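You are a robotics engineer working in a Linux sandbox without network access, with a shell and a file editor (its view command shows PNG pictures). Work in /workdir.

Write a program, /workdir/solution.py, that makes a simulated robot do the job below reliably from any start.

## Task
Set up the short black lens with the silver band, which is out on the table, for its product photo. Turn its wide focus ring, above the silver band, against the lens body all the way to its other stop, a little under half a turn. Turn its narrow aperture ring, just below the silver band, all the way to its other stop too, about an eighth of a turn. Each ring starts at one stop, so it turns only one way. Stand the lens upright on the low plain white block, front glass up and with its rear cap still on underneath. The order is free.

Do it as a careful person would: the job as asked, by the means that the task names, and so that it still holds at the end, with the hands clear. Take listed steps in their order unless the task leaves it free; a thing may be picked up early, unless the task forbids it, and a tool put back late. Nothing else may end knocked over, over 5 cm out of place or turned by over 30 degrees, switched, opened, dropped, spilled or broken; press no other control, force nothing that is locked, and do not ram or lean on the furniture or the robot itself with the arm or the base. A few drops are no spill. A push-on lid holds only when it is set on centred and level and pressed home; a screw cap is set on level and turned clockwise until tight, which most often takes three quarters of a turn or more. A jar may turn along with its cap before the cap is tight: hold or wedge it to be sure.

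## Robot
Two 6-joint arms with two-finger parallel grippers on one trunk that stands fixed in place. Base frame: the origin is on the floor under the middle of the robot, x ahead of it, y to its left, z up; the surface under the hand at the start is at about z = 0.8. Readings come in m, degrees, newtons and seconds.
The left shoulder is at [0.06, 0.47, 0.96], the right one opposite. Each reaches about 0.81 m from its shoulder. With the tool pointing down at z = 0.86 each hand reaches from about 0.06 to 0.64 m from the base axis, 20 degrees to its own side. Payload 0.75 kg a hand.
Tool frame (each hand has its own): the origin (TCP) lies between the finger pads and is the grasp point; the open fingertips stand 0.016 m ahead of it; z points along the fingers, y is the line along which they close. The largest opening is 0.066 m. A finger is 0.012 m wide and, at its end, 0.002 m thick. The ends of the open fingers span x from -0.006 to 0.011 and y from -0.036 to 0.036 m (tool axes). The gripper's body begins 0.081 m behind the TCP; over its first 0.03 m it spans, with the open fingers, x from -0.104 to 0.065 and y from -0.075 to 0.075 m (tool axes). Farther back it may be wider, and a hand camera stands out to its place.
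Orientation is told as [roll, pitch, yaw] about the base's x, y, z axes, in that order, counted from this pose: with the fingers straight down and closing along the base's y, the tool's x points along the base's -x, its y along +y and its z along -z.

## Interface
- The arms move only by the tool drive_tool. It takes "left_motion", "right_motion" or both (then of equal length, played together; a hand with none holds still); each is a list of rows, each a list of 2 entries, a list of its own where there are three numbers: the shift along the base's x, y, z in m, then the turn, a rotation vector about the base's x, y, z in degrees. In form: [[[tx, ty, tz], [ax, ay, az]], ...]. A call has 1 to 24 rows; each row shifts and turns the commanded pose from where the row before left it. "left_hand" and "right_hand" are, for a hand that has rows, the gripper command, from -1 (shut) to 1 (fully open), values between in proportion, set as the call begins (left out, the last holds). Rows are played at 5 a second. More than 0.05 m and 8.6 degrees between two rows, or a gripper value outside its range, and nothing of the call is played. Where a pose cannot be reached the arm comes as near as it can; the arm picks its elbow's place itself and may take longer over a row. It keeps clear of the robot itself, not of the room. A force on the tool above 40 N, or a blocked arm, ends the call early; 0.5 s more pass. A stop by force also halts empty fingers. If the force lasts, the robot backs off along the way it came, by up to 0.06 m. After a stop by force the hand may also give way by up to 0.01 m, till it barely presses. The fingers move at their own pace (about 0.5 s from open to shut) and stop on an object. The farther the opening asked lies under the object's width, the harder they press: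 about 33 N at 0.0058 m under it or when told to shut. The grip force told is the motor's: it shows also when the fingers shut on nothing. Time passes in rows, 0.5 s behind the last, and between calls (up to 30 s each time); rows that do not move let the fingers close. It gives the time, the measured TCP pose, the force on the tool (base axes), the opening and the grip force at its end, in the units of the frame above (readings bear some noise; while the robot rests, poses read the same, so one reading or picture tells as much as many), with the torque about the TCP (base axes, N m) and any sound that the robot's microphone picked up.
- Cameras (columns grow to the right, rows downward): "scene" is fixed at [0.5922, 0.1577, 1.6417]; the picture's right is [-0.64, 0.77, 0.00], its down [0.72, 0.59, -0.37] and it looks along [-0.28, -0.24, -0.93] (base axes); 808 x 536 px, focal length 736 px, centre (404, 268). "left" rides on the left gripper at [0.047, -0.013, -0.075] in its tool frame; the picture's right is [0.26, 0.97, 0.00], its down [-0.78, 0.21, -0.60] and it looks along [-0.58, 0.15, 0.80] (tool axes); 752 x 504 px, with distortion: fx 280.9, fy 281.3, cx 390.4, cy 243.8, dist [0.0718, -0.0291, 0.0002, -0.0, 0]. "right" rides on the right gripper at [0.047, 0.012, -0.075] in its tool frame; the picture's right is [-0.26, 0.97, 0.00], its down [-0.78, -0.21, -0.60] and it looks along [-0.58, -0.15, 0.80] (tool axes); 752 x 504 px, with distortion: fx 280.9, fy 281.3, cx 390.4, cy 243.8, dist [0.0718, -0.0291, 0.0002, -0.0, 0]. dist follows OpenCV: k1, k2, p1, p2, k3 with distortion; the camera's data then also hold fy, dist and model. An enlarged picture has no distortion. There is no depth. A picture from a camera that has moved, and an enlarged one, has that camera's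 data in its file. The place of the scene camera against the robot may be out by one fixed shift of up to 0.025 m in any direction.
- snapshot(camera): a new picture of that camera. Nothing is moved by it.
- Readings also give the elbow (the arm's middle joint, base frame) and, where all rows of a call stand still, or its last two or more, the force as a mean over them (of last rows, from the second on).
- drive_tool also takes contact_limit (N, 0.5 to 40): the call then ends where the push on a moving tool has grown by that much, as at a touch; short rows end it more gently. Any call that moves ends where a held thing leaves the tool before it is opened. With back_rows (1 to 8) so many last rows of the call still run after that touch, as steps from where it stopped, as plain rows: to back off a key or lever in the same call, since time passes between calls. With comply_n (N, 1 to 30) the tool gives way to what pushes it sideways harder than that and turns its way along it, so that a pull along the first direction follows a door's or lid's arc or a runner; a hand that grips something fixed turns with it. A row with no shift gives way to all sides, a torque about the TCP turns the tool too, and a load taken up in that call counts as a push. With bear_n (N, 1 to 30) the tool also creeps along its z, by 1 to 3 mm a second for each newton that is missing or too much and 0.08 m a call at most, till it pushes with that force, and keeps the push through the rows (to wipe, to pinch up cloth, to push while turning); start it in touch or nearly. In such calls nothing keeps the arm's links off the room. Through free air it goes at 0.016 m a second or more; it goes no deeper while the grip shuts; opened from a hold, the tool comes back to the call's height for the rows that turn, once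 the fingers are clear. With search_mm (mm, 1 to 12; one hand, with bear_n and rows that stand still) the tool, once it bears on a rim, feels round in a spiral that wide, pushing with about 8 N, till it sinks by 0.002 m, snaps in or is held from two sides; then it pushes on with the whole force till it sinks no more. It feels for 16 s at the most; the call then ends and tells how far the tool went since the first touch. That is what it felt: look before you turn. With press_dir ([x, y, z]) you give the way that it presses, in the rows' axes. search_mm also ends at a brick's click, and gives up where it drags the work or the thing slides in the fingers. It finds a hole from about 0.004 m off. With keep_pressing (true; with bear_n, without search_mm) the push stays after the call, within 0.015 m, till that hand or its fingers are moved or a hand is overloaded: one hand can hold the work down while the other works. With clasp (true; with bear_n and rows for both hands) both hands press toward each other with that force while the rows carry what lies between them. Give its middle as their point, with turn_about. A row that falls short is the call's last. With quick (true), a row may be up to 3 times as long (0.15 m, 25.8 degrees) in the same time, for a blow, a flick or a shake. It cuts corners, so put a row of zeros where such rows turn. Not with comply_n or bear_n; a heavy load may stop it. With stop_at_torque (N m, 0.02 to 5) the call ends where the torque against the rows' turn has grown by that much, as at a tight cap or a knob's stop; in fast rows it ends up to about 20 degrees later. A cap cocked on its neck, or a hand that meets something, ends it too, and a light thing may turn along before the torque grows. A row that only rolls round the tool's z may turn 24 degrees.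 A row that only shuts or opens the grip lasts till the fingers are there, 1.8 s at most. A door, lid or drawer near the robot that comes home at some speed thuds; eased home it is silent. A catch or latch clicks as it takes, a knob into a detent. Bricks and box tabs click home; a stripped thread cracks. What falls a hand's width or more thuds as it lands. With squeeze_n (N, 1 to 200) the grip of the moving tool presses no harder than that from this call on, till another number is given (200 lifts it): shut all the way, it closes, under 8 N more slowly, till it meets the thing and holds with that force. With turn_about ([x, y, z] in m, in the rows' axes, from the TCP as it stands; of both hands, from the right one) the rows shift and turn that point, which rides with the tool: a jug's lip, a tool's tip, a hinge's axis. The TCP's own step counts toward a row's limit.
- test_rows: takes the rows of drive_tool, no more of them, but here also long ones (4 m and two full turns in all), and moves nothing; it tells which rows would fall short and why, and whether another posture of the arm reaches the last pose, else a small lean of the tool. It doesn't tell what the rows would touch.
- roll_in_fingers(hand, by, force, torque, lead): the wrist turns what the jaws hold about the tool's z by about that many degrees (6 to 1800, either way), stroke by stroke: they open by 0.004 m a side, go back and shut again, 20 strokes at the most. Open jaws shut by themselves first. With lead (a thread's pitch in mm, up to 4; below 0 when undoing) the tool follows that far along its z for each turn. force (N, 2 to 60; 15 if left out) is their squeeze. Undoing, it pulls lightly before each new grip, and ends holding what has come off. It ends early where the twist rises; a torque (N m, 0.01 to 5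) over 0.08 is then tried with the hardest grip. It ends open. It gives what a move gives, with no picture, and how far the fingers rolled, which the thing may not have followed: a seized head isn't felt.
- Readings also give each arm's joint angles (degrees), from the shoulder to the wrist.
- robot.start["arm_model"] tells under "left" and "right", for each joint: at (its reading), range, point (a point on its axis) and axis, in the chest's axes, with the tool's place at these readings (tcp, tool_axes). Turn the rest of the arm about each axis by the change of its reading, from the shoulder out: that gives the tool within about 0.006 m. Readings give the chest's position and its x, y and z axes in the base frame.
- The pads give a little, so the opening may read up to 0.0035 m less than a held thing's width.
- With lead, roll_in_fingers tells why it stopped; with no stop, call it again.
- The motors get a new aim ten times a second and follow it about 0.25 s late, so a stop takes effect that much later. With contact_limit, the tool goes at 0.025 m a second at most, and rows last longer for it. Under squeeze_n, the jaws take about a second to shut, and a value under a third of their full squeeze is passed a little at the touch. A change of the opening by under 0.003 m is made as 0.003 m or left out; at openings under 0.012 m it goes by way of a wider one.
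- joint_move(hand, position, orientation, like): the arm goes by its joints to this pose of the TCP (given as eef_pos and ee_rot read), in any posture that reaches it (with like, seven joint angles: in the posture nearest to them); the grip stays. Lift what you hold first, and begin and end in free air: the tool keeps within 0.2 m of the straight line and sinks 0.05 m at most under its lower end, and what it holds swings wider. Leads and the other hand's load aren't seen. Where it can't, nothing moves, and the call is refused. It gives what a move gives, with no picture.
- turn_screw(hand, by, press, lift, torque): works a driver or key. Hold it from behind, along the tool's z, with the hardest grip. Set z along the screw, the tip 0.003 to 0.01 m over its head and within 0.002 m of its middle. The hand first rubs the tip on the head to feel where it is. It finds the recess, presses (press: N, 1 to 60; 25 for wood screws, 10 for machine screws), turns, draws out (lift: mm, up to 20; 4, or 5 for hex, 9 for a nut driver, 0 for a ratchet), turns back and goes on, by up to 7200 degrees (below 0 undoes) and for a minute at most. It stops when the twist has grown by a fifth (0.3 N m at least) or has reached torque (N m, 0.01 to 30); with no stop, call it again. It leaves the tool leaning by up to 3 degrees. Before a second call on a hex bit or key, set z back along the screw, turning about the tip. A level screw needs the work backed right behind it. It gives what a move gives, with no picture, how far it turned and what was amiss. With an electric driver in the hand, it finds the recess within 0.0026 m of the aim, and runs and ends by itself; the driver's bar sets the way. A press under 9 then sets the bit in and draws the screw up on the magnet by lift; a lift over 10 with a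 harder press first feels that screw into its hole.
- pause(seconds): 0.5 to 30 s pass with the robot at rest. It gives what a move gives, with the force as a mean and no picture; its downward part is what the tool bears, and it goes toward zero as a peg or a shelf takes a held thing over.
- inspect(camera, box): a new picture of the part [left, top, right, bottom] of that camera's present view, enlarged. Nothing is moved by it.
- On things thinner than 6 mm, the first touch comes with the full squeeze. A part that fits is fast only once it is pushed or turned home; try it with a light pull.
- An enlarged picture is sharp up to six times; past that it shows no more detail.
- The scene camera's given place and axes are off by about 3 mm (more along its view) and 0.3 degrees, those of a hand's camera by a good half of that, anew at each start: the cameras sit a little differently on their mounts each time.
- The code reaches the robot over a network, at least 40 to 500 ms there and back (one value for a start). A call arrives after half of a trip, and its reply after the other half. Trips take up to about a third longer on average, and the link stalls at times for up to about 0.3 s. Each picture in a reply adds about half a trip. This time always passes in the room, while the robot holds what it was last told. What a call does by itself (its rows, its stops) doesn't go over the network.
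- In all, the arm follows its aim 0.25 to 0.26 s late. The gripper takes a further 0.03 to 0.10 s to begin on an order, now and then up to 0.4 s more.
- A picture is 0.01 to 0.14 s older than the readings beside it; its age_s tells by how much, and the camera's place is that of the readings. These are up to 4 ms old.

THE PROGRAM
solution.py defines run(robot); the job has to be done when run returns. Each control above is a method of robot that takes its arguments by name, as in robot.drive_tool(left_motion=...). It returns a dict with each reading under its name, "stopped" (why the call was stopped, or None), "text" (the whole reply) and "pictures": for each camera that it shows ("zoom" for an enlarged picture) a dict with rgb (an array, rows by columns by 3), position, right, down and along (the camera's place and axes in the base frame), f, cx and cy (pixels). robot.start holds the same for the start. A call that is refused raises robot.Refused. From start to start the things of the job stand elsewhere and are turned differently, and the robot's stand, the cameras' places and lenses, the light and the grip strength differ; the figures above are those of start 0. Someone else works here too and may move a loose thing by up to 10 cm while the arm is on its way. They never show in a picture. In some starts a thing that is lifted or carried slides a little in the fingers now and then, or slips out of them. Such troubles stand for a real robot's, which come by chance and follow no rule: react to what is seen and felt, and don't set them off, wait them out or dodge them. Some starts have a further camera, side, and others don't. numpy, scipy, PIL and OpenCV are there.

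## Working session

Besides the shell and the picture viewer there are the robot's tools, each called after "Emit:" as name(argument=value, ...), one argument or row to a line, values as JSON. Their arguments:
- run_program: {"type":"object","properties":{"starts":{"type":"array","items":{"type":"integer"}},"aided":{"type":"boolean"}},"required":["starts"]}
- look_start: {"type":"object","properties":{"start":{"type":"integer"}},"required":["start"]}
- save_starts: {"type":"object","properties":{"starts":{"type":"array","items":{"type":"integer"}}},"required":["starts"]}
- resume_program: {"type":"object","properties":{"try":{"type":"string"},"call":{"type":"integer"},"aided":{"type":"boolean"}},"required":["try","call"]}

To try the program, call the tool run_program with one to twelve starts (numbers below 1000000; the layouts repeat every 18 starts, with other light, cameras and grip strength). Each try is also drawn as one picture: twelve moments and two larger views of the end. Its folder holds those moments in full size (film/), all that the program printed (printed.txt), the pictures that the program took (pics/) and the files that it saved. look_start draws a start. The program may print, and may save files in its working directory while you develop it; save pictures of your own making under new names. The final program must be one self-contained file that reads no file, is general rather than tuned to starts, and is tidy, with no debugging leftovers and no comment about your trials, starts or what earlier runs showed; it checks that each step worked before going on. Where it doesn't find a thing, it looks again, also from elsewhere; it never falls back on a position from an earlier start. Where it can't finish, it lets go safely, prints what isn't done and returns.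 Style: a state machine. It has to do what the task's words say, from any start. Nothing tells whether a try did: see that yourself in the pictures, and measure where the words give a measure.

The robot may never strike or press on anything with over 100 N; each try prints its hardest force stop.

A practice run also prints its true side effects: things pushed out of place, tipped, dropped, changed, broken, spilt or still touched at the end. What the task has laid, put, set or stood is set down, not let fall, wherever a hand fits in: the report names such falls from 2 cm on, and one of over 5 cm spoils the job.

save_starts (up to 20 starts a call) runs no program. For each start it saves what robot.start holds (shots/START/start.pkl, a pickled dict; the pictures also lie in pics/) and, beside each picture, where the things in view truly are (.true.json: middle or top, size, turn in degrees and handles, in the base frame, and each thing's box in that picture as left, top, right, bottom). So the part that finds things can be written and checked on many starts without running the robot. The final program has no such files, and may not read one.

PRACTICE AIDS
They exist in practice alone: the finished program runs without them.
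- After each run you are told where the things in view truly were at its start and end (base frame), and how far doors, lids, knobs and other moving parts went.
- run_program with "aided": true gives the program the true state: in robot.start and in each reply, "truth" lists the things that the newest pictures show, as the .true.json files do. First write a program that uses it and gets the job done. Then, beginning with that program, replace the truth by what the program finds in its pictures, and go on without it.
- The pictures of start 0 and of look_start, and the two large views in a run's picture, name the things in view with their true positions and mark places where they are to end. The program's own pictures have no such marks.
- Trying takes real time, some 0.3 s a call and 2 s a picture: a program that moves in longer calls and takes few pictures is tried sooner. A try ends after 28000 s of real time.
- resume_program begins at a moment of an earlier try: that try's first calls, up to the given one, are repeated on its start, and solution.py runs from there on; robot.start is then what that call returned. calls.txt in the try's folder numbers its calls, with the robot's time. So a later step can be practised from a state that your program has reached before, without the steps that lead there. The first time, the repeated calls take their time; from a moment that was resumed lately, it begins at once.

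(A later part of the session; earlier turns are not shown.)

Emit:
run_program(
  starts=[112,113,114,115,116,117,4021,51234,77777,123456,654321,999983],
)

```text
start 112: the program ran to its end; ended at 294 s after 183 calls; force stops 0; side effects: none; picture: runs/022_start112/film.png
truly, at the start (base frame, m): focus ring middle [0.54, 0.14, 0.857], turned to 0.0 degrees (shut 0.0, open 150.0); fixed telephoto aperture ring middle [0.54, 0.14, 0.818], turned to 0.0 degrees (shut 0.0, open 45.0); rear lens cap middle [0.54, 0.14, 0.806], turned -90.0 degrees; low display block middle [0.552, 0.02, 0.82], turned 175.0 degrees; fixed telephoto lens middle [0.54, 0.14, 0.848], turned -90.0 degrees; zip pull middle [0.712, 0.37, 0.86], turned -169.0 degrees
truly, at the end (base frame, m): focus ring middle [0.557, 0.02, 0.897], turned to 150.0 degrees (shut 0.0, open 150.0); fixed telephoto aperture ring middle [0.557, 0.02, 0.858], turned to 45.0 degrees (shut 0.0, open 45.0); rear lens cap middle [0.557, 0.02, 0.846], turned 129.0 degrees; low display block middle [0.552, 0.02, 0.82], turned 175.0 degrees; fixed telephoto lens middle [0.557, 0.02, 0.888], turned 129.0 degrees; fifty-five millimetre lens cap middle [0.7, -0.37, 0.802], turned -90.0 degrees
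truly, parts that move: focus ring turns from 0 (shut) to 150 (open) degrees: 0 at the start, 0 to 150 on the way, 150 at the end; fixed telephoto aperture ring turns from 0 (shut) to 45 (open) degrees: 0 at the start, 0 to 45 on the way, 45 at the end
Done.

start 113: the program ran to its end; ended at 317 s after 200 calls; force stops 0; side effects: none; picture: runs/022_start113/film.png
truly, at the start (base frame, m): focus ring middle [0.49, 0.04, 0.857], turned to 0.0 degrees (shut 0.0, open 150.0); low display block middle [0.531, -0.127, 0.82], turned -100.0 degrees; fixed telephoto lens middle [0.49, 0.04, 0.848], turned -90.0 degrees
truly, at the end (base frame, m): focus ring middle [0.531, -0.125, 0.897], turned to 150.0 degrees (shut 0.0, open 150.0); fixed telephoto aperture ring middle [0.531, -0.125, 0.858], turned to 45.0 degrees (shut 0.0, open 45.0); low display block middle [0.531, -0.127, 0.82], turned -100.0 degrees; fixed telephoto lens middle [0.531, -0.125, 0.888], turned 120.0 degrees; zip pull middle [0.662, 0.27, 0.86], turned -169.0 degrees
truly, parts that move: focus ring turns from 0 (shut) to 150 (open) degrees: 0 at the start, 0 to 150 on the way, 150 at the end; card door turns from 0 (shut) to 120 (open) degrees: -0 at the start, -0 to -0 on the way, -0 at the end; fixed telephoto aperture ring turns from 0 (shut) to 45 (open) degrees: 0 at the start, 0 to 45 on the way, 45 at the end
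Done.

start 114: the program ran to its end; ended at 320 s after 188 calls; force stops 0; side effects: none; picture: runs/022_start114/film.png
truly, at the start (base frame, m): focus ring middle [0.49, 0.09, 0.857], turned to 0.0 degrees (shut 0.0, open 150.0); fixed telephoto aperture ring middle [0.49, 0.09, 0.818], turned to 0.0 degrees (shut 0.0, open 45.0); rear lens cap middle [0.49, 0.09, 0.806], turned -90.0 degrees; low display block middle [0.514, -0.07, 0.82], turned 38.0 degrees; fixed telephoto lens middle [0.49, 0.09, 0.848], turned -90.0 degrees; zip pull middle [0.662, 0.32, 0.86], turned -169.0 degrees
truly, at the end (base frame, m): focus ring middle [0.514, -0.071, 0.897], turned to 150.0 degrees (shut 0.0, open 150.0); fixed telephoto aperture ring middle [0.514, -0.071, 0.858], turned to 45.0 degrees (shut 0.0, open 45.0); low display block middle [0.514, -0.07, 0.82], turned 38.0 degrees; fixed telephoto lens middle [0.514, -0.071, 0.888], turned 132.0 degrees; fifty-five millimetre lens cap middle [0.65, -0.42, 0.802], turned -90.0 degrees; zip pull middle [0.662, 0.32, 0.86], turned -169.0 degrees
truly, parts that move: focus ring turns from 0 (shut) to 150 (open) degrees: 0 at the start, 0 to 150 on the way, 150 at the end; fixed telephoto aperture ring turns from 0 (shut) to 45 (open) degrees: 0 at the start, 0 to 45 on the way, 45 at the end
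Done.

start 115: the program ran to its end; ended at 329 s after 212 calls; force stops 0; side effects: none; picture: runs/022_start115/film.png
truly, at the start (base frame, m): focus ring middle [0.54, 0.04, 0.857], turned to 0.0 degrees (shut 0.0, open 150.0); fixed telephoto aperture ring middle [0.54, 0.04, 0.818], turned to 0.0 degrees (shut 0.0, open 45.0); rear lens cap middle [0.54, 0.04, 0.806], turned -90.0 degrees; low display block middle [0.573, -0.118, 0.82], turned 5.0 degrees; fixed telephoto lens middle [0.54, 0.04, 0.848], turned -90.0 degrees
truly, at the end (base frame, m): focus ring middle [0.578, -0.12, 0.897], turned to 150.0 degrees (shut 0.0, open 150.0); fixed telephoto aperture ring middle [0.578, -0.12, 0.858], turned to 45.0 degrees (shut 0.0, open 45.0); rear lens cap middle [0.578, -0.12, 0.846], turned 108.0 degrees; low display block middle [0.573, -0.118, 0.82], turned 5.0 degrees; fixed telephoto lens middle [0.578, -0.12, 0.888], turned 108.0 degrees
truly, parts that move: focus ring turns from 0 (shut) to 150 (open) degrees: 0 at the start, 0 to 150 on the way, 150 at the end; fixed telephoto aperture ring turns from 0 (shut) to 45 (open) degrees: 0 at the start, 0 to 45 on the way, 45 at the end
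fetch: the lens has slid to the fingertips
Done.

start 116: the program ran to its end; ended at 332 s after 195 calls; force stops 0; side effects: none; picture: runs/022_start116/film.png
truly, at the start (base frame, m): focus ring middle [0.44, 0.09, 0.857], turned to 0.0 degrees (shut 0.0, open 150.0); fixed telephoto aperture ring middle [0.44, 0.09, 0.818], turned to 0.0 degrees (shut 0.0, open 45.0); rear lens cap middle [0.44, 0.09, 0.806], turned -90.0 degrees; low display block middle [0.465, -0.085, 0.82], turned -72.0 degrees; fixed telephoto lens middle [0.44, 0.09, 0.848], turned -90.0 degrees; zip pull middle [0.612, 0.32, 0.86], turned -169.0 degrees
truly, at the end (base frame, m): focus ring middle [0.464, -0.082, 0.897], turned to 150.0 degrees (shut 0.0, open 150.0); fixed telephoto aperture ring middle [0.464, -0.082, 0.858], turned to 45.0 degrees (shut 0.0, open 45.0); rear lens cap middle [0.464, -0.082, 0.846], turned 139.0 degrees; low display block middle [0.465, -0.085, 0.82], turned -72.0 degrees; fixed telephoto lens middle [0.464, -0.082, 0.888], turned 139.0 degrees; fifty-five millimetre lens cap middle [0.6, -0.42, 0.802], turned -90.0 degrees; zip pull middle [0.612, 0.32, 0.86], turned -169.0 degrees; memory card middle [0.736, -0.273, 0.801], turned -100.0 degrees; camera battery middle [0.756, -0.176, 0.806], turned -82.0 degrees
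truly, parts that move: focus ring turns from 0 (shut) to 150 (open) degrees: 0 at the start, 0 to 150 on the way, 150 at the end; fixed telephoto aperture ring turns from 0 (shut) to 45 (open) degrees: 0 at the start, 0 to 45 on the way, 45 at the end
Done.

start 117: the program ran to its end; ended at 369 s after 190 calls; force stops 0; side effects: none; picture: runs/022_start117/film.png
truly, at the start (base frame, m): focus ring middle [0.49, 0.09, 0.857], turned to 0.0 degrees (shut 0.0, open 150.0); fixed telephoto aperture ring middle [0.49, 0.09, 0.818], turned to 0.0 degrees (shut 0.0, open 45.0); low display block middle [0.512, -0.049, 0.82], turned 77.0 degrees; fixed telephoto lens middle [0.49, 0.09, 0.848], turned -90.0 degrees; zip pull middle [0.662, 0.32, 0.86], turned -169.0 degrees; zip pull middle [0.74, 0.26, 0.849], turned -91.0 degrees; zip pull middle [0.791, 0.294, 1.031], turned -84.0 degrees
truly, at the end (base frame, m): focus ring middle [0.515, -0.051, 0.897], turned to 150.0 degrees (shut 0.0, open 150.0); fixed telephoto aperture ring middle [0.515, -0.051, 0.858], turned to 45.0 degrees (shut 0.0, open 45.0); rear lens cap middle [0.515, -0.051, 0.846], turned 129.0 degrees; low display block middle [0.512, -0.049, 0.82], turned 77.0 degrees; fixed telephoto lens middle [0.515, -0.051, 0.888], turned 129.0 degrees; fifty-five millimetre lens cap middle [0.65, -0.42, 0.802], turned -90.0 degrees; zip pull middle [0.662, 0.32, 0.86], turned -169.0 degrees
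truly, parts that move: focus ring turns from 0 (shut) to 150 (open) degrees: 0 at the start, 0 to 150 on the way, 150 at the end; fixed telephoto aperture ring turns from 0 (shut) to 45 (open) degrees: 0 at the start, 0 to 45 on the way, 45 at the end
Done.

start 4021: the program ran to its end; ended at 358 s after 195 calls; force stops 0; side effects: none; picture: runs/022_start4021/film.png
truly, at the start (base frame, m): focus ring middle [0.54, 0.04, 0.857], turned to 0.0 degrees (shut 0.0, open 150.0); fixed telephoto aperture ring middle [0.54, 0.04, 0.818], turned to 0.0 degrees (shut 0.0, open 45.0); rear lens cap middle [0.54, 0.04, 0.806], turned -90.0 degrees; low display block middle [0.573, -0.118, 0.82], turned 5.0 degrees; fixed telephoto lens middle [0.54, 0.04, 0.848], turned -90.0 degrees; zip pull middle [0.712, 0.27, 0.86], turned -169.0 degrees
truly, at the end (base frame, m): focus ring middle [0.577, -0.118, 0.897], turned to 150.0 degrees (shut 0.0, open 150.0); fixed telephoto aperture ring middle [0.577, -0.118, 0.858], turned to 45.0 degrees (shut 0.0, open 45.0); rear lens cap middle [0.577, -0.118, 0.846], turned 102.0 degrees; low display block middle [0.573, -0.118, 0.82], turned 5.0 degrees; fixed telephoto lens middle [0.577, -0.118, 0.888], turned 102.0 degrees
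truly, parts that move: focus ring turns from 0 (shut) to 150 (open) degrees: 0 at the start, 0 to 150 on the way, 150 at the end; fixed telephoto aperture ring turns from 0 (shut) to 45 (open) degrees: 0 at the start, 0 to 45 on the way, 45 at the end
Done.

start 51234: the program ran to its end; ended at 306 s after 194 calls; force stops 0; side effects: none; picture: runs/022_start51234/film.png
truly, at the start (base frame, m): focus ring middle [0.49, 0.09, 0.857], turned to 0.0 degrees (shut 0.0, open 150.0); fixed telephoto aperture ring middle [0.49, 0.09, 0.818], turned to 0.0 degrees (shut 0.0, open 45.0); rear lens cap middle [0.49, 0.09, 0.806], turned -90.0 degrees; low display block middle [0.514, -0.07, 0.82], turned 38.0 degrees; fixed telephoto lens middle [0.49, 0.09, 0.848], turned -90.0 degrees; zip pull middle [0.662, 0.32, 0.86], turned -169.0 degrees
truly, at the end (base frame, m): focus ring middle [0.518, -0.07, 0.897], turned to 150.0 degrees (shut 0.0, open 150.0); fixed telephoto aperture ring middle [0.518, -0.07, 0.858], turned to 45.0 degrees (shut 0.0, open 45.0); rear lens cap middle [0.518, -0.07, 0.846], turned 138.0 degrees; low display block middle [0.514, -0.07, 0.82], turned 38.0 degrees; fixed telephoto lens middle [0.518, -0.07, 0.888], turned 138.0 degrees; fifty-five millimetre lens cap middle [0.65, -0.42, 0.802], turned -90.0 degrees; zip pull middle [0.662, 0.32, 0.86], turned -169.0 degrees
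truly, parts that move: focus ring turns from 0 (shut) to 150 (open) degrees: 0 at the start, 0 to 150 on the way, 150 at the end; fixed telephoto aperture ring turns from 0 (shut) to 45 (open) degrees: 0 at the start, 0 to 45 on the way, 45 at the end
Done.

start 77777: the program ran to its end; ended at 407 s after 200 calls; force stops 0; side effects: none; picture: runs/022_start77777/film.png
truly, at the start (base frame, m): focus ring middle [0.54, 0.04, 0.857], turned to 0.0 degrees (shut 0.0, open 150.0); fixed telephoto aperture ring middle [0.54, 0.04, 0.818], turned to 0.0 degrees (shut 0.0, open 45.0); rear lens cap middle [0.54, 0.04, 0.806], turned -90.0 degrees; low display block middle [0.584, -0.098, 0.82], turned -126.0 degrees; fixed telephoto lens middle [0.54, 0.04, 0.848], turned -90.0 degrees
truly, at the end (base frame, m): focus ring middle [0.589, -0.098, 0.897], turned to 150.0 degrees (shut 0.0, open 150.0); fixed telephoto aperture ring middle [0.589, -0.098, 0.858], turned to 45.0 degrees (shut 0.0, open 45.0); rear lens cap middle [0.589, -0.098, 0.846], turned 94.0 degrees; low display block middle [0.584, -0.098, 0.82], turned -126.0 degrees; fixed telephoto lens middle [0.589, -0.098, 0.888], turned 94.0 degrees
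truly, parts that move: focus ring turns from 0 (shut) to 150 (open) degrees: 0 at the start, 0 to 150 on the way, 150 at the end; fixed telephoto aperture ring turns from 0 (shut) to 45 (open) degrees: 0 at the start, 0 to 45 on the way, 45 at the end
Done.

start 123456: the program ran to its end; ended at 335 s after 193 calls; force stops 0; side effects: none; picture: runs/022_start123456/film.png
truly, at the start (base frame, m): focus ring middle [0.44, 0.09, 0.857], turned to 0.0 degrees (shut 0.0, open 150.0); fixed telephoto aperture ring middle [0.44, 0.09, 0.818], turned to 0.0 degrees (shut 0.0, open 45.0); rear lens cap middle [0.44, 0.09, 0.806], turned -90.0 degrees; low display block middle [0.485, -0.04, 0.82], turned 57.0 degrees; fixed telephoto lens middle [0.44, 0.09, 0.848], turned -90.0 degrees; zip pull middle [0.612, 0.32, 0.86], turned -169.0 degrees; zip pull middle [0.741, 0.294, 1.031], turned -84.0 degrees; zip pull middle [0.69, 0.26, 0.849], turned -91.0 degrees; card door middle [0.644, 0.497, 0.936], turned to -0.0 degrees (shut 0.0, open 120.0)
truly, at the end (base frame, m): focus ring middle [0.493, -0.039, 0.897], turned to 150.0 degrees (shut 0.0, open 150.0); fixed telephoto aperture ring middle [0.493, -0.039, 0.858], turned to 45.0 degrees (shut 0.0, open 45.0); low display block middle [0.485, -0.04, 0.82], turned 57.0 degrees; fixed telephoto lens middle [0.493, -0.039, 0.888], turned 130.0 degrees; zip pull middle [0.612, 0.32, 0.86], turned -169.0 degrees; fifty-five millimetre lens cap middle [0.6, -0.42, 0.802], turned -90.0 degrees
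truly, parts that move: focus ring turns from 0 (shut) to 150 (open) degrees: 0 at the start, 0 to 150 on the way, 150 at the end; fixed telephoto aperture ring turns from 0 (shut) to 45 (open) degrees: 0 at the start, 0 to 45 on the way, 45 at the end; card door turns from 0 (shut) to 120 (open) degrees: -0 at the start, -0 to -0 on the way, -0 at the end
Done.

start 654321: the program ran to its end; ended at 310 s after 192 calls; force stops 0; side effects: none; picture: runs/022_start654321/film.png
truly, at the start (base frame, m): focus ring middle [0.44, 0.09, 0.857], turned to 0.0 degrees (shut 0.0, open 150.0); fixed telephoto aperture ring middle [0.44, 0.09, 0.818], turned to 0.0 degrees (shut 0.0, open 45.0); rear lens cap middle [0.44, 0.09, 0.806], turned -90.0 degrees; low display block middle [0.47, -0.073, 0.82], turned -96.0 degrees; fixed telephoto lens middle [0.44, 0.09, 0.848], turned -90.0 degrees; zip pull middle [0.612, 0.32, 0.86], turned -169.0 degrees; zip pull middle [0.69, 0.26, 0.849], turned -91.0 degrees; zip pull middle [0.741, 0.294, 1.031], turned -84.0 degrees
truly, at the end (base frame, m): focus ring middle [0.474, -0.072, 0.897], turned to 150.0 degrees (shut 0.0, open 150.0); fixed telephoto aperture ring middle [0.474, -0.072, 0.858], turned to 45.0 degrees (shut 0.0, open 45.0); low display block middle [0.47, -0.073, 0.82], turned -96.0 degrees; fixed telephoto lens middle [0.474, -0.072, 0.888], turned 132.0 degrees; fifty-five millimetre lens cap middle [0.6, -0.42, 0.802], turned -90.0 degrees; zip pull middle [0.612, 0.32, 0.86], turned -169.0 degrees; memory card middle [0.736, -0.273, 0.801], turned -100.0 degrees; camera battery middle [0.756, -0.176, 0.806], turned -82.0 degrees
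truly, parts that move: focus ring turns from 0 (shut) to 150 (open) degrees: 0 at the start, 0 to 150 on the way, 150 at the end; fixed telephoto aperture ring turns from 0 (shut) to 45 (open) degrees: 0 at the start, 0 to 45 on the way, 45 at the end
Done.

start 999983: the program ran to its end; ended at 298 s after 185 calls; force stops 0; side effects: none; picture: runs/022_start999983/film.png
truly, at the start (base frame, m): focus ring middle [0.49, 0.09, 0.857], turned to 0.0 degrees (shut 0.0, open 150.0); fixed telephoto aperture ring middle [0.49, 0.09, 0.818], turned to 0.0 degrees (shut 0.0, open 45.0); rear lens cap middle [0.49, 0.09, 0.806], turned -90.0 degrees; low display block middle [0.532, -0.063, 0.82], turned 38.0 degrees; fixed telephoto lens middle [0.49, 0.09, 0.848], turned -90.0 degrees; zip pull middle [0.662, 0.32, 0.86], turned -169.0 degrees; zip pull middle [0.791, 0.293, 1.031], turned -84.0 degrees; zip pull middle [0.74, 0.26, 0.849], turned -91.0 degrees
truly, at the end (base frame, m): focus ring middle [0.533, -0.06, 0.897], turned to 150.0 degrees (shut 0.0, open 150.0); fixed telephoto aperture ring middle [0.533, -0.06, 0.858], turned to 45.0 degrees (shut 0.0, open 45.0); rear lens cap middle [0.533, -0.06, 0.846], turned 123.0 degrees; low display block middle [0.532, -0.063, 0.82], turned 38.0 degrees; fixed telephoto lens middle [0.533, -0.06, 0.888], turned 123.0 degrees; fifty-five millimetre lens cap middle [0.65, -0.42, 0.802], turned -90.0 degrees; zip pull middle [0.662, 0.32, 0.86], turned -169.0 degrees
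truly, parts that move: focus ring turns from 0 (shut) to 150 (open) degrees: 0 at the start, 0 to 150 on the way, 150 at the end; fixed telephoto aperture ring turns from 0 (shut) to 45 (open) degrees: 0 at the start, 0 to 45 on the way, 45 at the end
Done.
```

Emit:
run_program(
  starts=[18,19,27,29,30,31,32,33,34,35,36,37],
)

```text
start 18: the program ran to its end; ended at 297 s after 180 calls; force stops 0; side effects: none; picture: runs/023_start18/film.png
truly, at the start (base frame, m): focus ring middle [0.49, 0.09, 0.857], turned to 0.0 degrees (shut 0.0, open 150.0); fixed telephoto aperture ring middle [0.49, 0.09, 0.818], turned to 0.0 degrees (shut 0.0, open 45.0); rear lens cap middle [0.49, 0.09, 0.806], turned -90.0 degrees; low display block middle [0.509, -0.076, 0.82], turned -120.0 degrees; fixed telephoto lens middle [0.49, 0.09, 0.848], turned -90.0 degrees; zip pull middle [0.662, 0.32, 0.86], turned -169.0 degrees
truly, at the end (base frame, m): focus ring middle [0.509, -0.079, 0.897], turned to 150.0 degrees (shut 0.0, open 150.0); fixed telephoto aperture ring middle [0.509, -0.079, 0.858], turned to 45.0 degrees (shut 0.0, open 45.0); rear lens cap middle [0.509, -0.079, 0.846], turned 132.0 degrees; low display block middle [0.509, -0.076, 0.82], turned -120.0 degrees; fixed telephoto lens middle [0.509, -0.079, 0.888], turned 132.0 degrees; fifty-five millimetre lens cap middle [0.65, -0.42, 0.802], turned -90.0 degrees; zip pull middle [0.662, 0.32, 0.86], turned -169.0 degrees
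truly, parts that move: focus ring turns from 0 (shut) to 150 (open) degrees: 0 at the start, 0 to 150 on the way, 150 at the end; fixed telephoto aperture ring turns from 0 (shut) to 45 (open) degrees: 0 at the start, 0 to 45 on the way, 45 at the end
Done.

start 19: the program ran to its end; ended at 339 s after 205 calls; force stops 0; side effects: none; picture: runs/023_start19/film.png
truly, at the start (base frame, m): focus ring middle [0.49, 0.04, 0.857], turned to 0.0 degrees (shut 0.0, open 150.0); fixed telephoto aperture ring middle [0.49, 0.04, 0.818], turned to 0.0 degrees (shut 0.0, open 45.0); rear lens cap middle [0.49, 0.04, 0.806], turned -90.0 degrees; low display block middle [0.539, -0.118, 0.82], turned 30.0 degrees; fixed telephoto lens middle [0.49, 0.04, 0.848], turned -90.0 degrees; zip pull middle [0.662, 0.27, 0.86], turned -169.0 degrees
truly, at the end (base frame, m): focus ring middle [0.54, -0.116, 0.897], turned to 150.0 degrees (shut 0.0, open 150.0); fixed telephoto aperture ring middle [0.54, -0.116, 0.858], turned to 45.0 degrees (shut 0.0, open 45.0); low display block middle [0.539, -0.118, 0.82], turned 30.0 degrees; fixed telephoto lens middle [0.54, -0.116, 0.888], turned 127.0 degrees; fifty-five millimetre lens cap middle [0.65, -0.47, 0.802], turned -90.0 degrees; zip pull middle [0.662, 0.27, 0.86], turned -169.0 degrees
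truly, parts that move: focus ring turns from 0 (shut) to 150 (open) degrees: 0 at the start, 0 to 150 on the way, 150 at the end; fixed telephoto aperture ring turns from 0 (shut) to 45 (open) degrees: 0 at the start, 0 to 45 on the way, 45 at the end; card door turns from 0 (shut) to 120 (open) degrees: -0 at the start, -0 to -0 on the way, -0 at the end
Done.

start 27: the program ran to its end; ended at 345 s after 203 calls; force stops 0; side effects: none; picture: runs/023_start27/film.png
truly, at the start (base frame, m): focus ring middle [0.49, 0.09, 0.857], turned to 0.0 degrees (shut 0.0, open 150.0); fixed telephoto aperture ring middle [0.49, 0.09, 0.818], turned to 0.0 degrees (shut 0.0, open 45.0); rear lens cap middle [0.49, 0.09, 0.806], turned -90.0 degrees; low display block middle [0.512, -0.049, 0.82], turned 77.0 degrees; fixed telephoto lens middle [0.49, 0.09, 0.848], turned -90.0 degrees; zip pull middle [0.662, 0.32, 0.86], turned -169.0 degrees; zip pull middle [0.791, 0.294, 1.031], turned -84.0 degrees
truly, at the end (base frame, m): focus ring middle [0.516, -0.047, 0.897], turned to 150.0 degrees (shut 0.0, open 150.0); fixed telephoto aperture ring middle [0.516, -0.047, 0.858], turned to 45.0 degrees (shut 0.0, open 45.0); rear lens cap middle [0.516, -0.047, 0.846], turned 128.0 degrees; low display block middle [0.512, -0.049, 0.82], turned 77.0 degrees; fixed telephoto lens middle [0.516, -0.047, 0.888], turned 128.0 degrees; fifty-five millimetre lens cap middle [0.65, -0.42, 0.802], turned -90.0 degrees; zip pull middle [0.662, 0.32, 0.86], turned -169.0 degrees
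truly, parts that move: focus ring turns from 0 (shut) to 150 (open) degrees: 0 at the start, 0 to 150 on the way, 150 at the end; fixed telephoto aperture ring turns from 0 (shut) to 45 (open) degrees: 0 at the start, 0 to 45 on the way, 45 at the end
carry: the lens has left the right hand
Done.

start 29: the program ran to its end; ended at 333 s after 186 calls; force stops 0; side effects: none; picture: runs/023_start29/film.png
truly, at the start (base frame, m): focus ring middle [0.49, 0.09, 0.857], turned to 0.0 degrees (shut 0.0, open 150.0); fixed telephoto aperture ring middle [0.49, 0.09, 0.818], turned to 0.0 degrees (shut 0.0, open 45.0); rear lens cap middle [0.49, 0.09, 0.806], turned -90.0 degrees; low display block middle [0.532, -0.063, 0.82], turned 38.0 degrees; fixed telephoto lens middle [0.49, 0.09, 0.848], turned -90.0 degrees
truly, at the end (base frame, m): focus ring middle [0.536, -0.068, 0.897], turned to 150.0 degrees (shut 0.0, open 150.0); fixed telephoto aperture ring middle [0.536, -0.068, 0.858], turned to 45.0 degrees (shut 0.0, open 45.0); low display block middle [0.532, -0.063, 0.82], turned 38.0 degrees; fixed telephoto lens middle [0.536, -0.068, 0.888], turned 132.0 degrees; fifty-five millimetre lens cap middle [0.65, -0.42, 0.802], turned -90.0 degrees; zip pull middle [0.662, 0.32, 0.86], turned -169.0 degrees
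truly, parts that move: focus ring turns from 0 (shut) to 150 (open) degrees: 0 at the start, 0 to 150 on the way, 150 at the end; fixed telephoto aperture ring turns from 0 (shut) to 45 (open) degrees: 0 at the start, 0 to 45 on the way, 45 at the end
Done.

start 30: the program ran to its end; ended at 287 s after 187 calls; force stops 0; side effects: none; picture: runs/023_start30/film.png
truly, at the start (base frame, m): focus ring middle [0.44, 0.09, 0.857], turned to 0.0 degrees (shut 0.0, open 150.0); fixed telephoto aperture ring middle [0.44, 0.09, 0.818], turned to 0.0 degrees (shut 0.0, open 45.0); rear lens cap middle [0.44, 0.09, 0.806], turned -90.0 degrees; low display block middle [0.485, -0.04, 0.82], turned 57.0 degrees; fixed telephoto lens middle [0.44, 0.09, 0.848], turned -90.0 degrees; zip pull middle [0.612, 0.32, 0.86], turned -169.0 degrees; zip pull middle [0.741, 0.294, 1.031], turned -84.0 degrees; zip pull middle [0.69, 0.26, 0.849], turned -91.0 degrees
truly, at the end (base frame, m): focus ring middle [0.488, -0.041, 0.897], turned to 150.0 degrees (shut 0.0, open 150.0); fixed telephoto aperture ring middle [0.488, -0.041, 0.858], turned to 45.0 degrees (shut 0.0, open 45.0); rear lens cap middle [0.488, -0.041, 0.846], turned 129.0 degrees; low display block middle [0.485, -0.04, 0.82], turned 57.0 degrees; fixed telephoto lens middle [0.488, -0.041, 0.888], turned 129.0 degrees; zip pull middle [0.612, 0.32, 0.86], turned -169.0 degrees; fifty-five millimetre lens cap middle [0.6, -0.42, 0.802], turned -90.0 degrees
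truly, parts that move: focus ring turns from 0 (shut) to 150 (open) degrees: 0 at the start, 0 to 150 on the way, 150 at the end; fixed telephoto aperture ring turns from 0 (shut) to 45 (open) degrees: 0 at the start, 0 to 45 on the way, 45 at the end
Done.

start 31: the program ran to its end; ended at 357 s after 202 calls; force stops 0; side effects: none; picture: runs/023_start31/film.png
truly, at the start (base frame, m): focus ring middle [0.49, 0.09, 0.857], turned to 0.0 degrees (shut 0.0, open 150.0); low display block middle [0.531, -0.114, 0.82], turned 118.0 degrees; fixed telephoto lens middle [0.49, 0.09, 0.848], turned -90.0 degrees; zip pull middle [0.662, 0.32, 0.86], turned -169.0 degrees; zip pull middle [0.74, 0.26, 0.849], turned -91.0 degrees; zip pull middle [0.791, 0.294, 1.031], turned -84.0 degrees
truly, at the end (base frame, m): focus ring middle [0.533, -0.119, 0.897], turned to 150.0 degrees (shut 0.0, open 150.0); fixed telephoto aperture ring middle [0.533, -0.119, 0.858], turned to 45.0 degrees (shut 0.0, open 45.0); low display block middle [0.531, -0.114, 0.82], turned 118.0 degrees; fixed telephoto lens middle [0.533, -0.119, 0.888], turned 123.0 degrees; fifty-five millimetre lens cap middle [0.65, -0.42, 0.802], turned -90.0 degrees; zip pull middle [0.662, 0.32, 0.86], turned -169.0 degrees
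truly, parts that move: focus ring turns from 0 (shut) to 150 (open) degrees: 0 at the start, 0 to 150 on the way, 150 at the end; fixed telephoto aperture ring turns from 0 (shut) to 45 (open) degrees: 0 at the start, 0 to 45 on the way, 45 at the end
Done.

start 32: the program ran to its end; ended at 306 s after 194 calls; force stops 0; side effects: none; picture: runs/023_start32/film.png
truly, at the start (base frame, m): focus ring middle [0.54, 0.04, 0.857], turned to 0.0 degrees (shut 0.0, open 150.0); fixed telephoto aperture ring middle [0.54, 0.04, 0.818], turned to 0.0 degrees (shut 0.0, open 45.0); rear lens cap middle [0.54, 0.04, 0.806], turned -90.0 degrees; low display block middle [0.57, -0.1, 0.82], turned -82.0 degrees; fixed telephoto lens middle [0.54, 0.04, 0.848], turned -90.0 degrees
truly, at the end (base frame, m): focus ring middle [0.571, -0.104, 0.897], turned to 150.0 degrees (shut 0.0, open 150.0); fixed telephoto aperture ring middle [0.571, -0.104, 0.858], turned to 45.0 degrees (shut 0.0, open 45.0); low display block middle [0.57, -0.1, 0.82], turned -82.0 degrees; fixed telephoto lens middle [0.571, -0.104, 0.888], turned 104.0 degrees
truly, parts that move: focus ring turns from 0 (shut) to 150 (open) degrees: 0 at the start, 0 to 150 on the way, 150 at the end; fixed telephoto aperture ring turns from 0 (shut) to 45 (open) degrees: 0 at the start, 0 to 45 on the way, 45 at the end; card door turns from 0 (shut) to 120 (open) degrees: -0 at the start, -0 to -0 on the way, -0 at the end
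Done.

start 33: the program ran to its end; ended at 659 s after 353 calls; force stops 0; side effects: none; picture: runs/023_start33/film.png
truly, at the start (base frame, m): focus ring middle [0.49, 0.09, 0.857], turned to 0.0 degrees (shut 0.0, open 150.0); fixed telephoto aperture ring middle [0.49, 0.09, 0.818], turned to 0.0 degrees (shut 0.0, open 45.0); rear lens cap middle [0.49, 0.09, 0.806], turned -90.0 degrees; low display block middle [0.5, -0.087, 0.82], turned -73.0 degrees; fixed telephoto lens middle [0.49, 0.09, 0.848], turned -90.0 degrees
truly, at the end (base frame, m): focus ring middle [0.499, -0.082, 0.897], turned to 150.0 degrees (shut 0.0, open 150.0); fixed telephoto aperture ring middle [0.499, -0.082, 0.858], turned to 45.0 degrees (shut 0.0, open 45.0); rear lens cap middle [0.499, -0.082, 0.846], turned 127.0 degrees; low display block middle [0.5, -0.087, 0.82], turned -73.0 degrees; fixed telephoto lens middle [0.499, -0.082, 0.888], turned 127.0 degrees; fifty-five millimetre lens cap middle [0.65, -0.42, 0.802], turned -90.0 degrees; zip pull middle [0.662, 0.32, 0.86], turned -169.0 degrees
truly, parts that move: focus ring turns from 0 (shut) to 150 (open) degrees: 0 at the start, 0 to 150 on the way, 150 at the end; fixed telephoto aperture ring turns from 0 (shut) to 45 (open) degrees: 0 at the start, 0 to 45 on the way, 45 at the end
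pinch: the lens has left the left hand
fetch: the lens has left the left hand
pinch: the lens has left the left hand
pinch: the lens has left the left hand
carry: the lens has left the right hand
Done.

start 34: the program ran to its end; ended at 373 s after 193 calls; force stops 0; side effects: none; picture: runs/023_start34/film.png
truly, at the start (base frame, m): focus ring middle [0.49, 0.04, 0.857], turned to 0.0 degrees (shut 0.0, open 150.0); fixed telephoto aperture ring middle [0.49, 0.04, 0.818], turned to 0.0 degrees (shut 0.0, open 45.0); rear lens cap middle [0.49, 0.04, 0.806], turned -90.0 degrees; low display block middle [0.502, -0.152, 0.82], turned 65.0 degrees; fixed telephoto lens middle [0.49, 0.04, 0.848], turned -90.0 degrees; zip pull middle [0.662, 0.27, 0.86], turned -169.0 degrees
truly, at the end (base frame, m): focus ring middle [0.504, -0.152, 0.897], turned to 149.9 degrees (shut 0.0, open 150.0); fixed telephoto aperture ring middle [0.504, -0.152, 0.858], turned to 45.0 degrees (shut 0.0, open 45.0); rear lens cap middle [0.504, -0.152, 0.846], turned 120.0 degrees; low display block middle [0.502, -0.152, 0.82], turned 65.0 degrees; fixed telephoto lens middle [0.504, -0.152, 0.888], turned 120.0 degrees; zip pull middle [0.662, 0.27, 0.86], turned -169.0 degrees
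truly, parts that move: focus ring turns from 0 (shut) to 150 (open) degrees: 0 at the start, 0 to 150 on the way, 149.9 at the end; fixed telephoto aperture ring turns from 0 (shut) to 45 (open) degrees: 0 at the start, 0 to 45 on the way, 45 at the end
Done.

start 35: the program ran to its end; ended at 373 s after 196 calls; force stops 0; side effects: none; picture: runs/023_start35/film.png
truly, at the start (base frame, m): focus ring middle [0.54, 0.04, 0.857], turned to 0.0 degrees (shut 0.0, open 150.0); low display block middle [0.584, -0.098, 0.82], turned -126.0 degrees; fixed telephoto lens middle [0.54, 0.04, 0.848], turned -90.0 degrees; zip pull middle [0.712, 0.27, 0.86], turned -169.0 degrees
truly, at the end (base frame, m): focus ring middle [0.59, -0.102, 0.897], turned to 150.0 degrees (shut 0.0, open 150.0); fixed telephoto aperture ring middle [0.59, -0.102, 0.858], turned to 45.0 degrees (shut 0.0, open 45.0); rear lens cap middle [0.59, -0.102, 0.846], turned 94.0 degrees; low display block middle [0.584, -0.098, 0.82], turned -125.0 degrees; fixed telephoto lens middle [0.59, -0.102, 0.888], turned 94.0 degrees
truly, parts that move: focus ring turns from 0 (shut) to 150 (open) degrees: 0 at the start, 0 to 150 on the way, 150 at the end; fixed telephoto aperture ring turns from 0 (shut) to 45 (open) degrees: 0 at the start, 0 to 45 on the way, 45 at the end
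Done.

start 36: the program ran to its end; ended at 327 s after 191 calls; force stops 0; side effects: none; picture: runs/023_start36/film.png
truly, at the start (base frame, m): focus ring middle [0.49, 0.09, 0.857], turned to 0.0 degrees (shut 0.0, open 150.0); fixed telephoto aperture ring middle [0.49, 0.09, 0.818], turned to 0.0 degrees (shut 0.0, open 45.0); rear lens cap middle [0.49, 0.09, 0.806], turned -90.0 degrees; low display block middle [0.509, -0.076, 0.82], turned -120.0 degrees; fixed telephoto lens middle [0.49, 0.09, 0.848], turned -90.0 degrees
truly, at the end (base frame, m): focus ring middle [0.508, -0.078, 0.897], turned to 150.0 degrees (shut 0.0, open 150.0); fixed telephoto aperture ring middle [0.508, -0.078, 0.858], turned to 45.0 degrees (shut 0.0, open 45.0); rear lens cap middle [0.508, -0.078, 0.846], turned 132.0 degrees; low display block middle [0.509, -0.076, 0.82], turned -120.0 degrees; fixed telephoto lens middle [0.508, -0.078, 0.888], turned 132.0 degrees; fifty-five millimetre lens cap middle [0.65, -0.42, 0.802], turned -90.0 degrees; zip pull middle [0.662, 0.32, 0.86], turned -169.0 degrees
truly, parts that move: focus ring turns from 0 (shut) to 150 (open) degrees: 0 at the start, 0 to 150 on the way, 150 at the end; fixed telephoto aperture ring turns from 0 (shut) to 45 (open) degrees: 0 at the start, 0 to 45 on the way, 45 at the end
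Done.

start 37: the program ran to its end; ended at 345 s after 191 calls; force stops 0; side effects: none; picture: runs/023_start37/film.png
truly, at the start (base frame, m): focus ring middle [0.49, 0.04, 0.857], turned to 0.0 degrees (shut 0.0, open 150.0); fixed telephoto aperture ring middle [0.49, 0.04, 0.818], turned to 0.0 degrees (shut 0.0, open 45.0); rear lens cap middle [0.49, 0.04, 0.806], turned -90.0 degrees; low display block middle [0.539, -0.118, 0.82], turned 30.0 degrees; fixed telephoto lens middle [0.49, 0.04, 0.848], turned -90.0 degrees; zip pull middle [0.662, 0.27, 0.86], turned -169.0 degrees
truly, at the end (base frame, m): focus ring middle [0.537, -0.119, 0.897], turned to 150.0 degrees (shut 0.0, open 150.0); fixed telephoto aperture ring middle [0.537, -0.119, 0.858], turned to 45.0 degrees (shut 0.0, open 45.0); low display block middle [0.539, -0.118, 0.82], turned 30.0 degrees; fixed telephoto lens middle [0.537, -0.119, 0.888], turned 123.0 degrees; fifty-five millimetre lens cap middle [0.65, -0.47, 0.802], turned -90.0 degrees; zip pull middle [0.662, 0.27, 0.86], turned -169.0 degrees
truly, parts that move: focus ring turns from 0 (shut) to 150 (open) degrees: 0 at the start, 0 to 150 on the way, 150 at the end; fixed telephoto aperture ring turns from 0 (shut) to 45 (open) degrees: 0 at the start, 0 to 45 on the way, 45 at the end
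Done.
```

View /workdir/runs/023_start33/film.png

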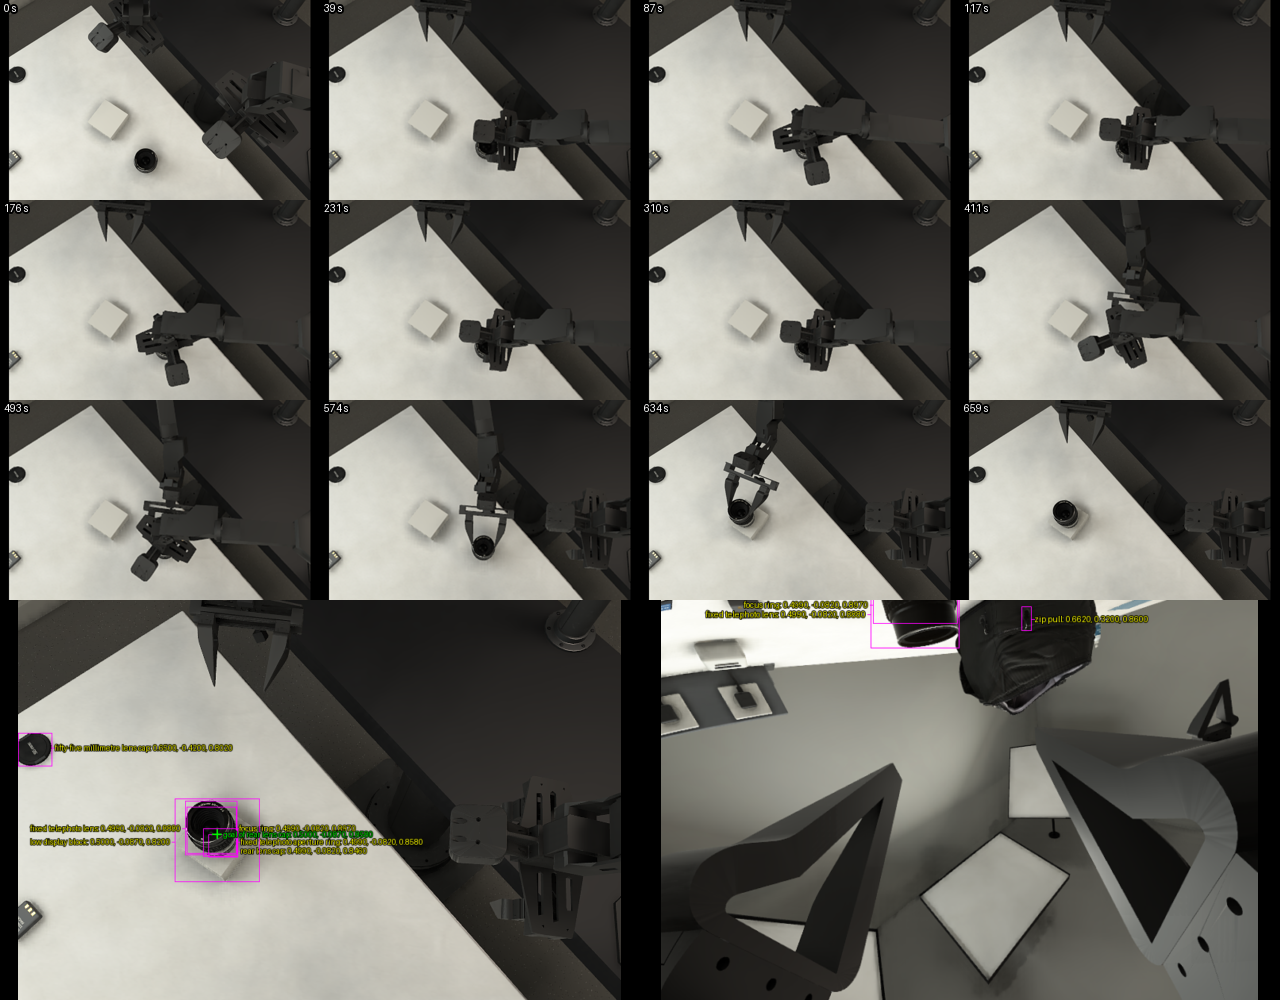

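```bash
cd /workdir; cmp solution.py runs/023_start33/solution.py && cmp solution.py runs/021_start100/solution.py && echo same; grep -nE 'open\(|pickle|truth|import ' solution.py; for f in runs/02[123]_*/printed.txt; do n=$(grep -vc '^Done' $f); [ $n -gt 0 ] && echo $f && grep -v '^Done' $f; done; grep -L '^Done' runs/02[123]_*/printed.txt; ls -d runs/02[123]_* | wc -l
```

```text
same
9:from collections import namedtuple
11:import cv2
12:import numpy as np
13:from scipy.ndimage import map_coordinates
14:from scipy.optimize import least_squares
15:from scipy.spatial.transform import Rotation
621:    def open(self):
891:        arm.open()
899:        right.open()
911:                self.right.open()
runs/021_start102/printed.txt
carry: the lens has left the right hand
runs/022_start115/printed.txt
fetch: the lens has slid to the fingertips
runs/023_start27/printed.txt
carry: the lens has left the right hand
runs/023_start33/printed.txt
pinch: the lens has left the left hand
fetch: the lens has left the left hand
pinch: the lens has left the left hand
pinch: the lens has left the left hand
carry: the lens has left the right hand
36
```

```bash
cd /workdir; tail -22 runs/021_start102/calls.txt | cut -c1-200; ls runs/021_start102/pics | grep png | tail -8; echo; tail -45 runs/023_start27/calls.txt | cut -c1-120 | grep -v snapshot | head -24
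```

```text
165 317.8 s drive_tool
166 318.3 s snapshot
167 321.9 s drive_tool
168 322.5 s snapshot
169 327.2 s drive_tool
170 327.6 s snapshot
171 331.1 s drive_tool
172 333.5 s drive_tool
173 333.9 s snapshot
174 338.3 s drive_tool
175 338.7 s snapshot
176 342.6 s drive_tool
177 343.0 s snapshot
178 347.4 s drive_tool
179 347.8 s snapshot
180 352.3 s drive_tool
181 354.0 s drive_tool
182 357.6 s drive_tool
183 360.9 s drive_tool
184 362.6 s drive_tool
185 365.0 s joint_move
186 365.5 s snapshot
200_right.png
203_right.png
205_right.png
208_scene.png
210_right.png
212_right.png
214_right.png
222_scene.png

160 262.0 s drive_tool
162 266.6 s drive_tool
164 269.8 s drive_tool
165 271.7 s drive_tool
167 275.4 s drive_tool
169 278.8 s drive_tool
170 280.3 s drive_tool
171 283.4 s drive_tool
172 286.3 s drive_tool
173 289.0 s drive_tool
174 290.5 s drive_tool
175 292.5 s joint_move
177 297.8 s drive_tool
179 301.8 s drive_tool
181 306.4 s drive_tool
183 309.7 s drive_tool
184 311.6 s drive_tool
186 315.6 s drive_tool
188 319.7 s drive_tool
190 325.0 s drive_tool
193 328.2 s drive_tool
194 329.3 s drive_tool
195 330.4 s drive_tool
196 331.5 s drive_tool
```

View /workdir/runs/021_start102/film.png

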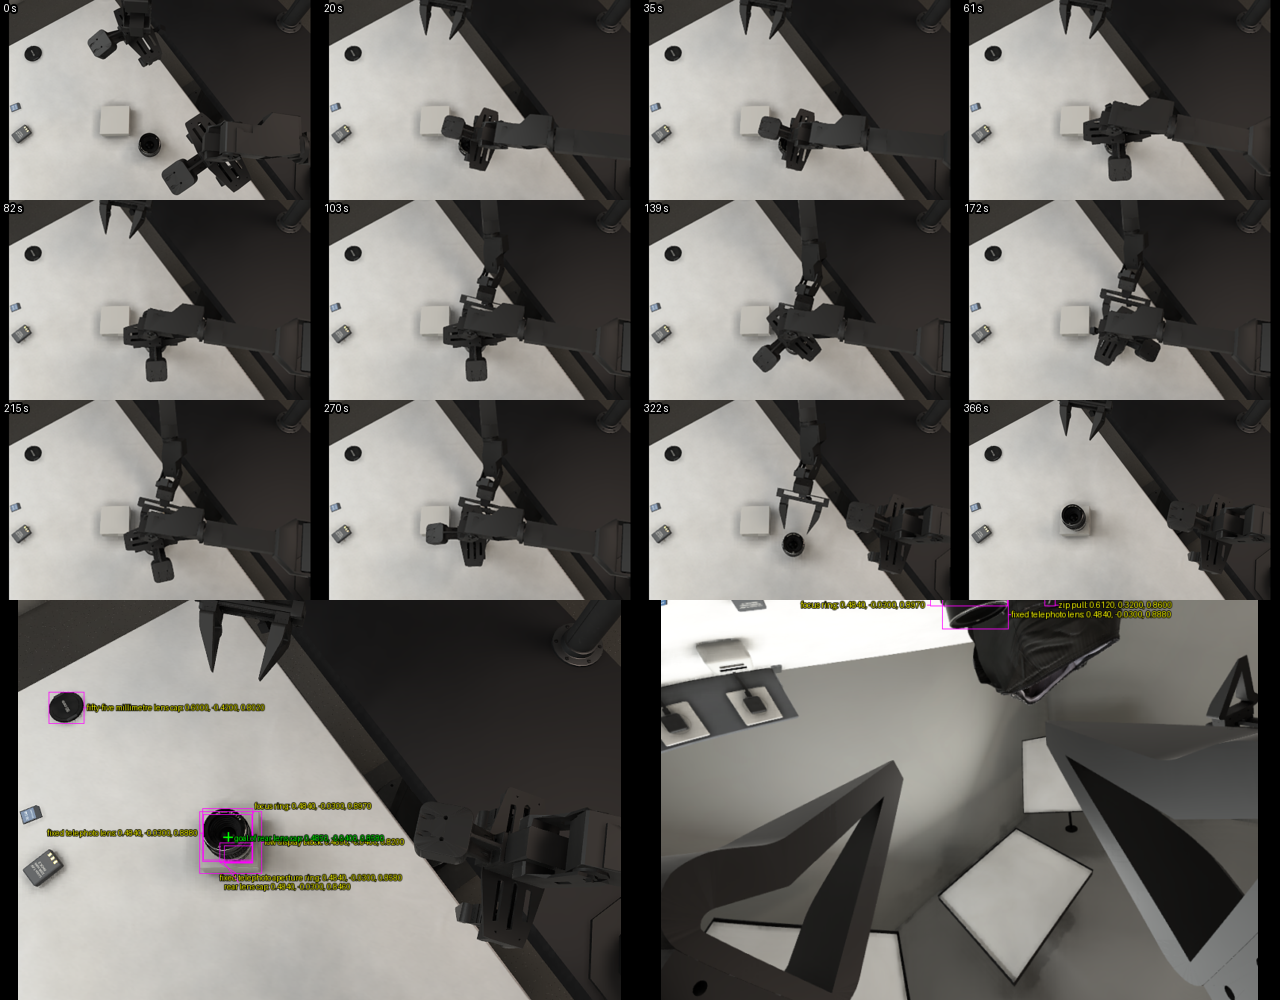

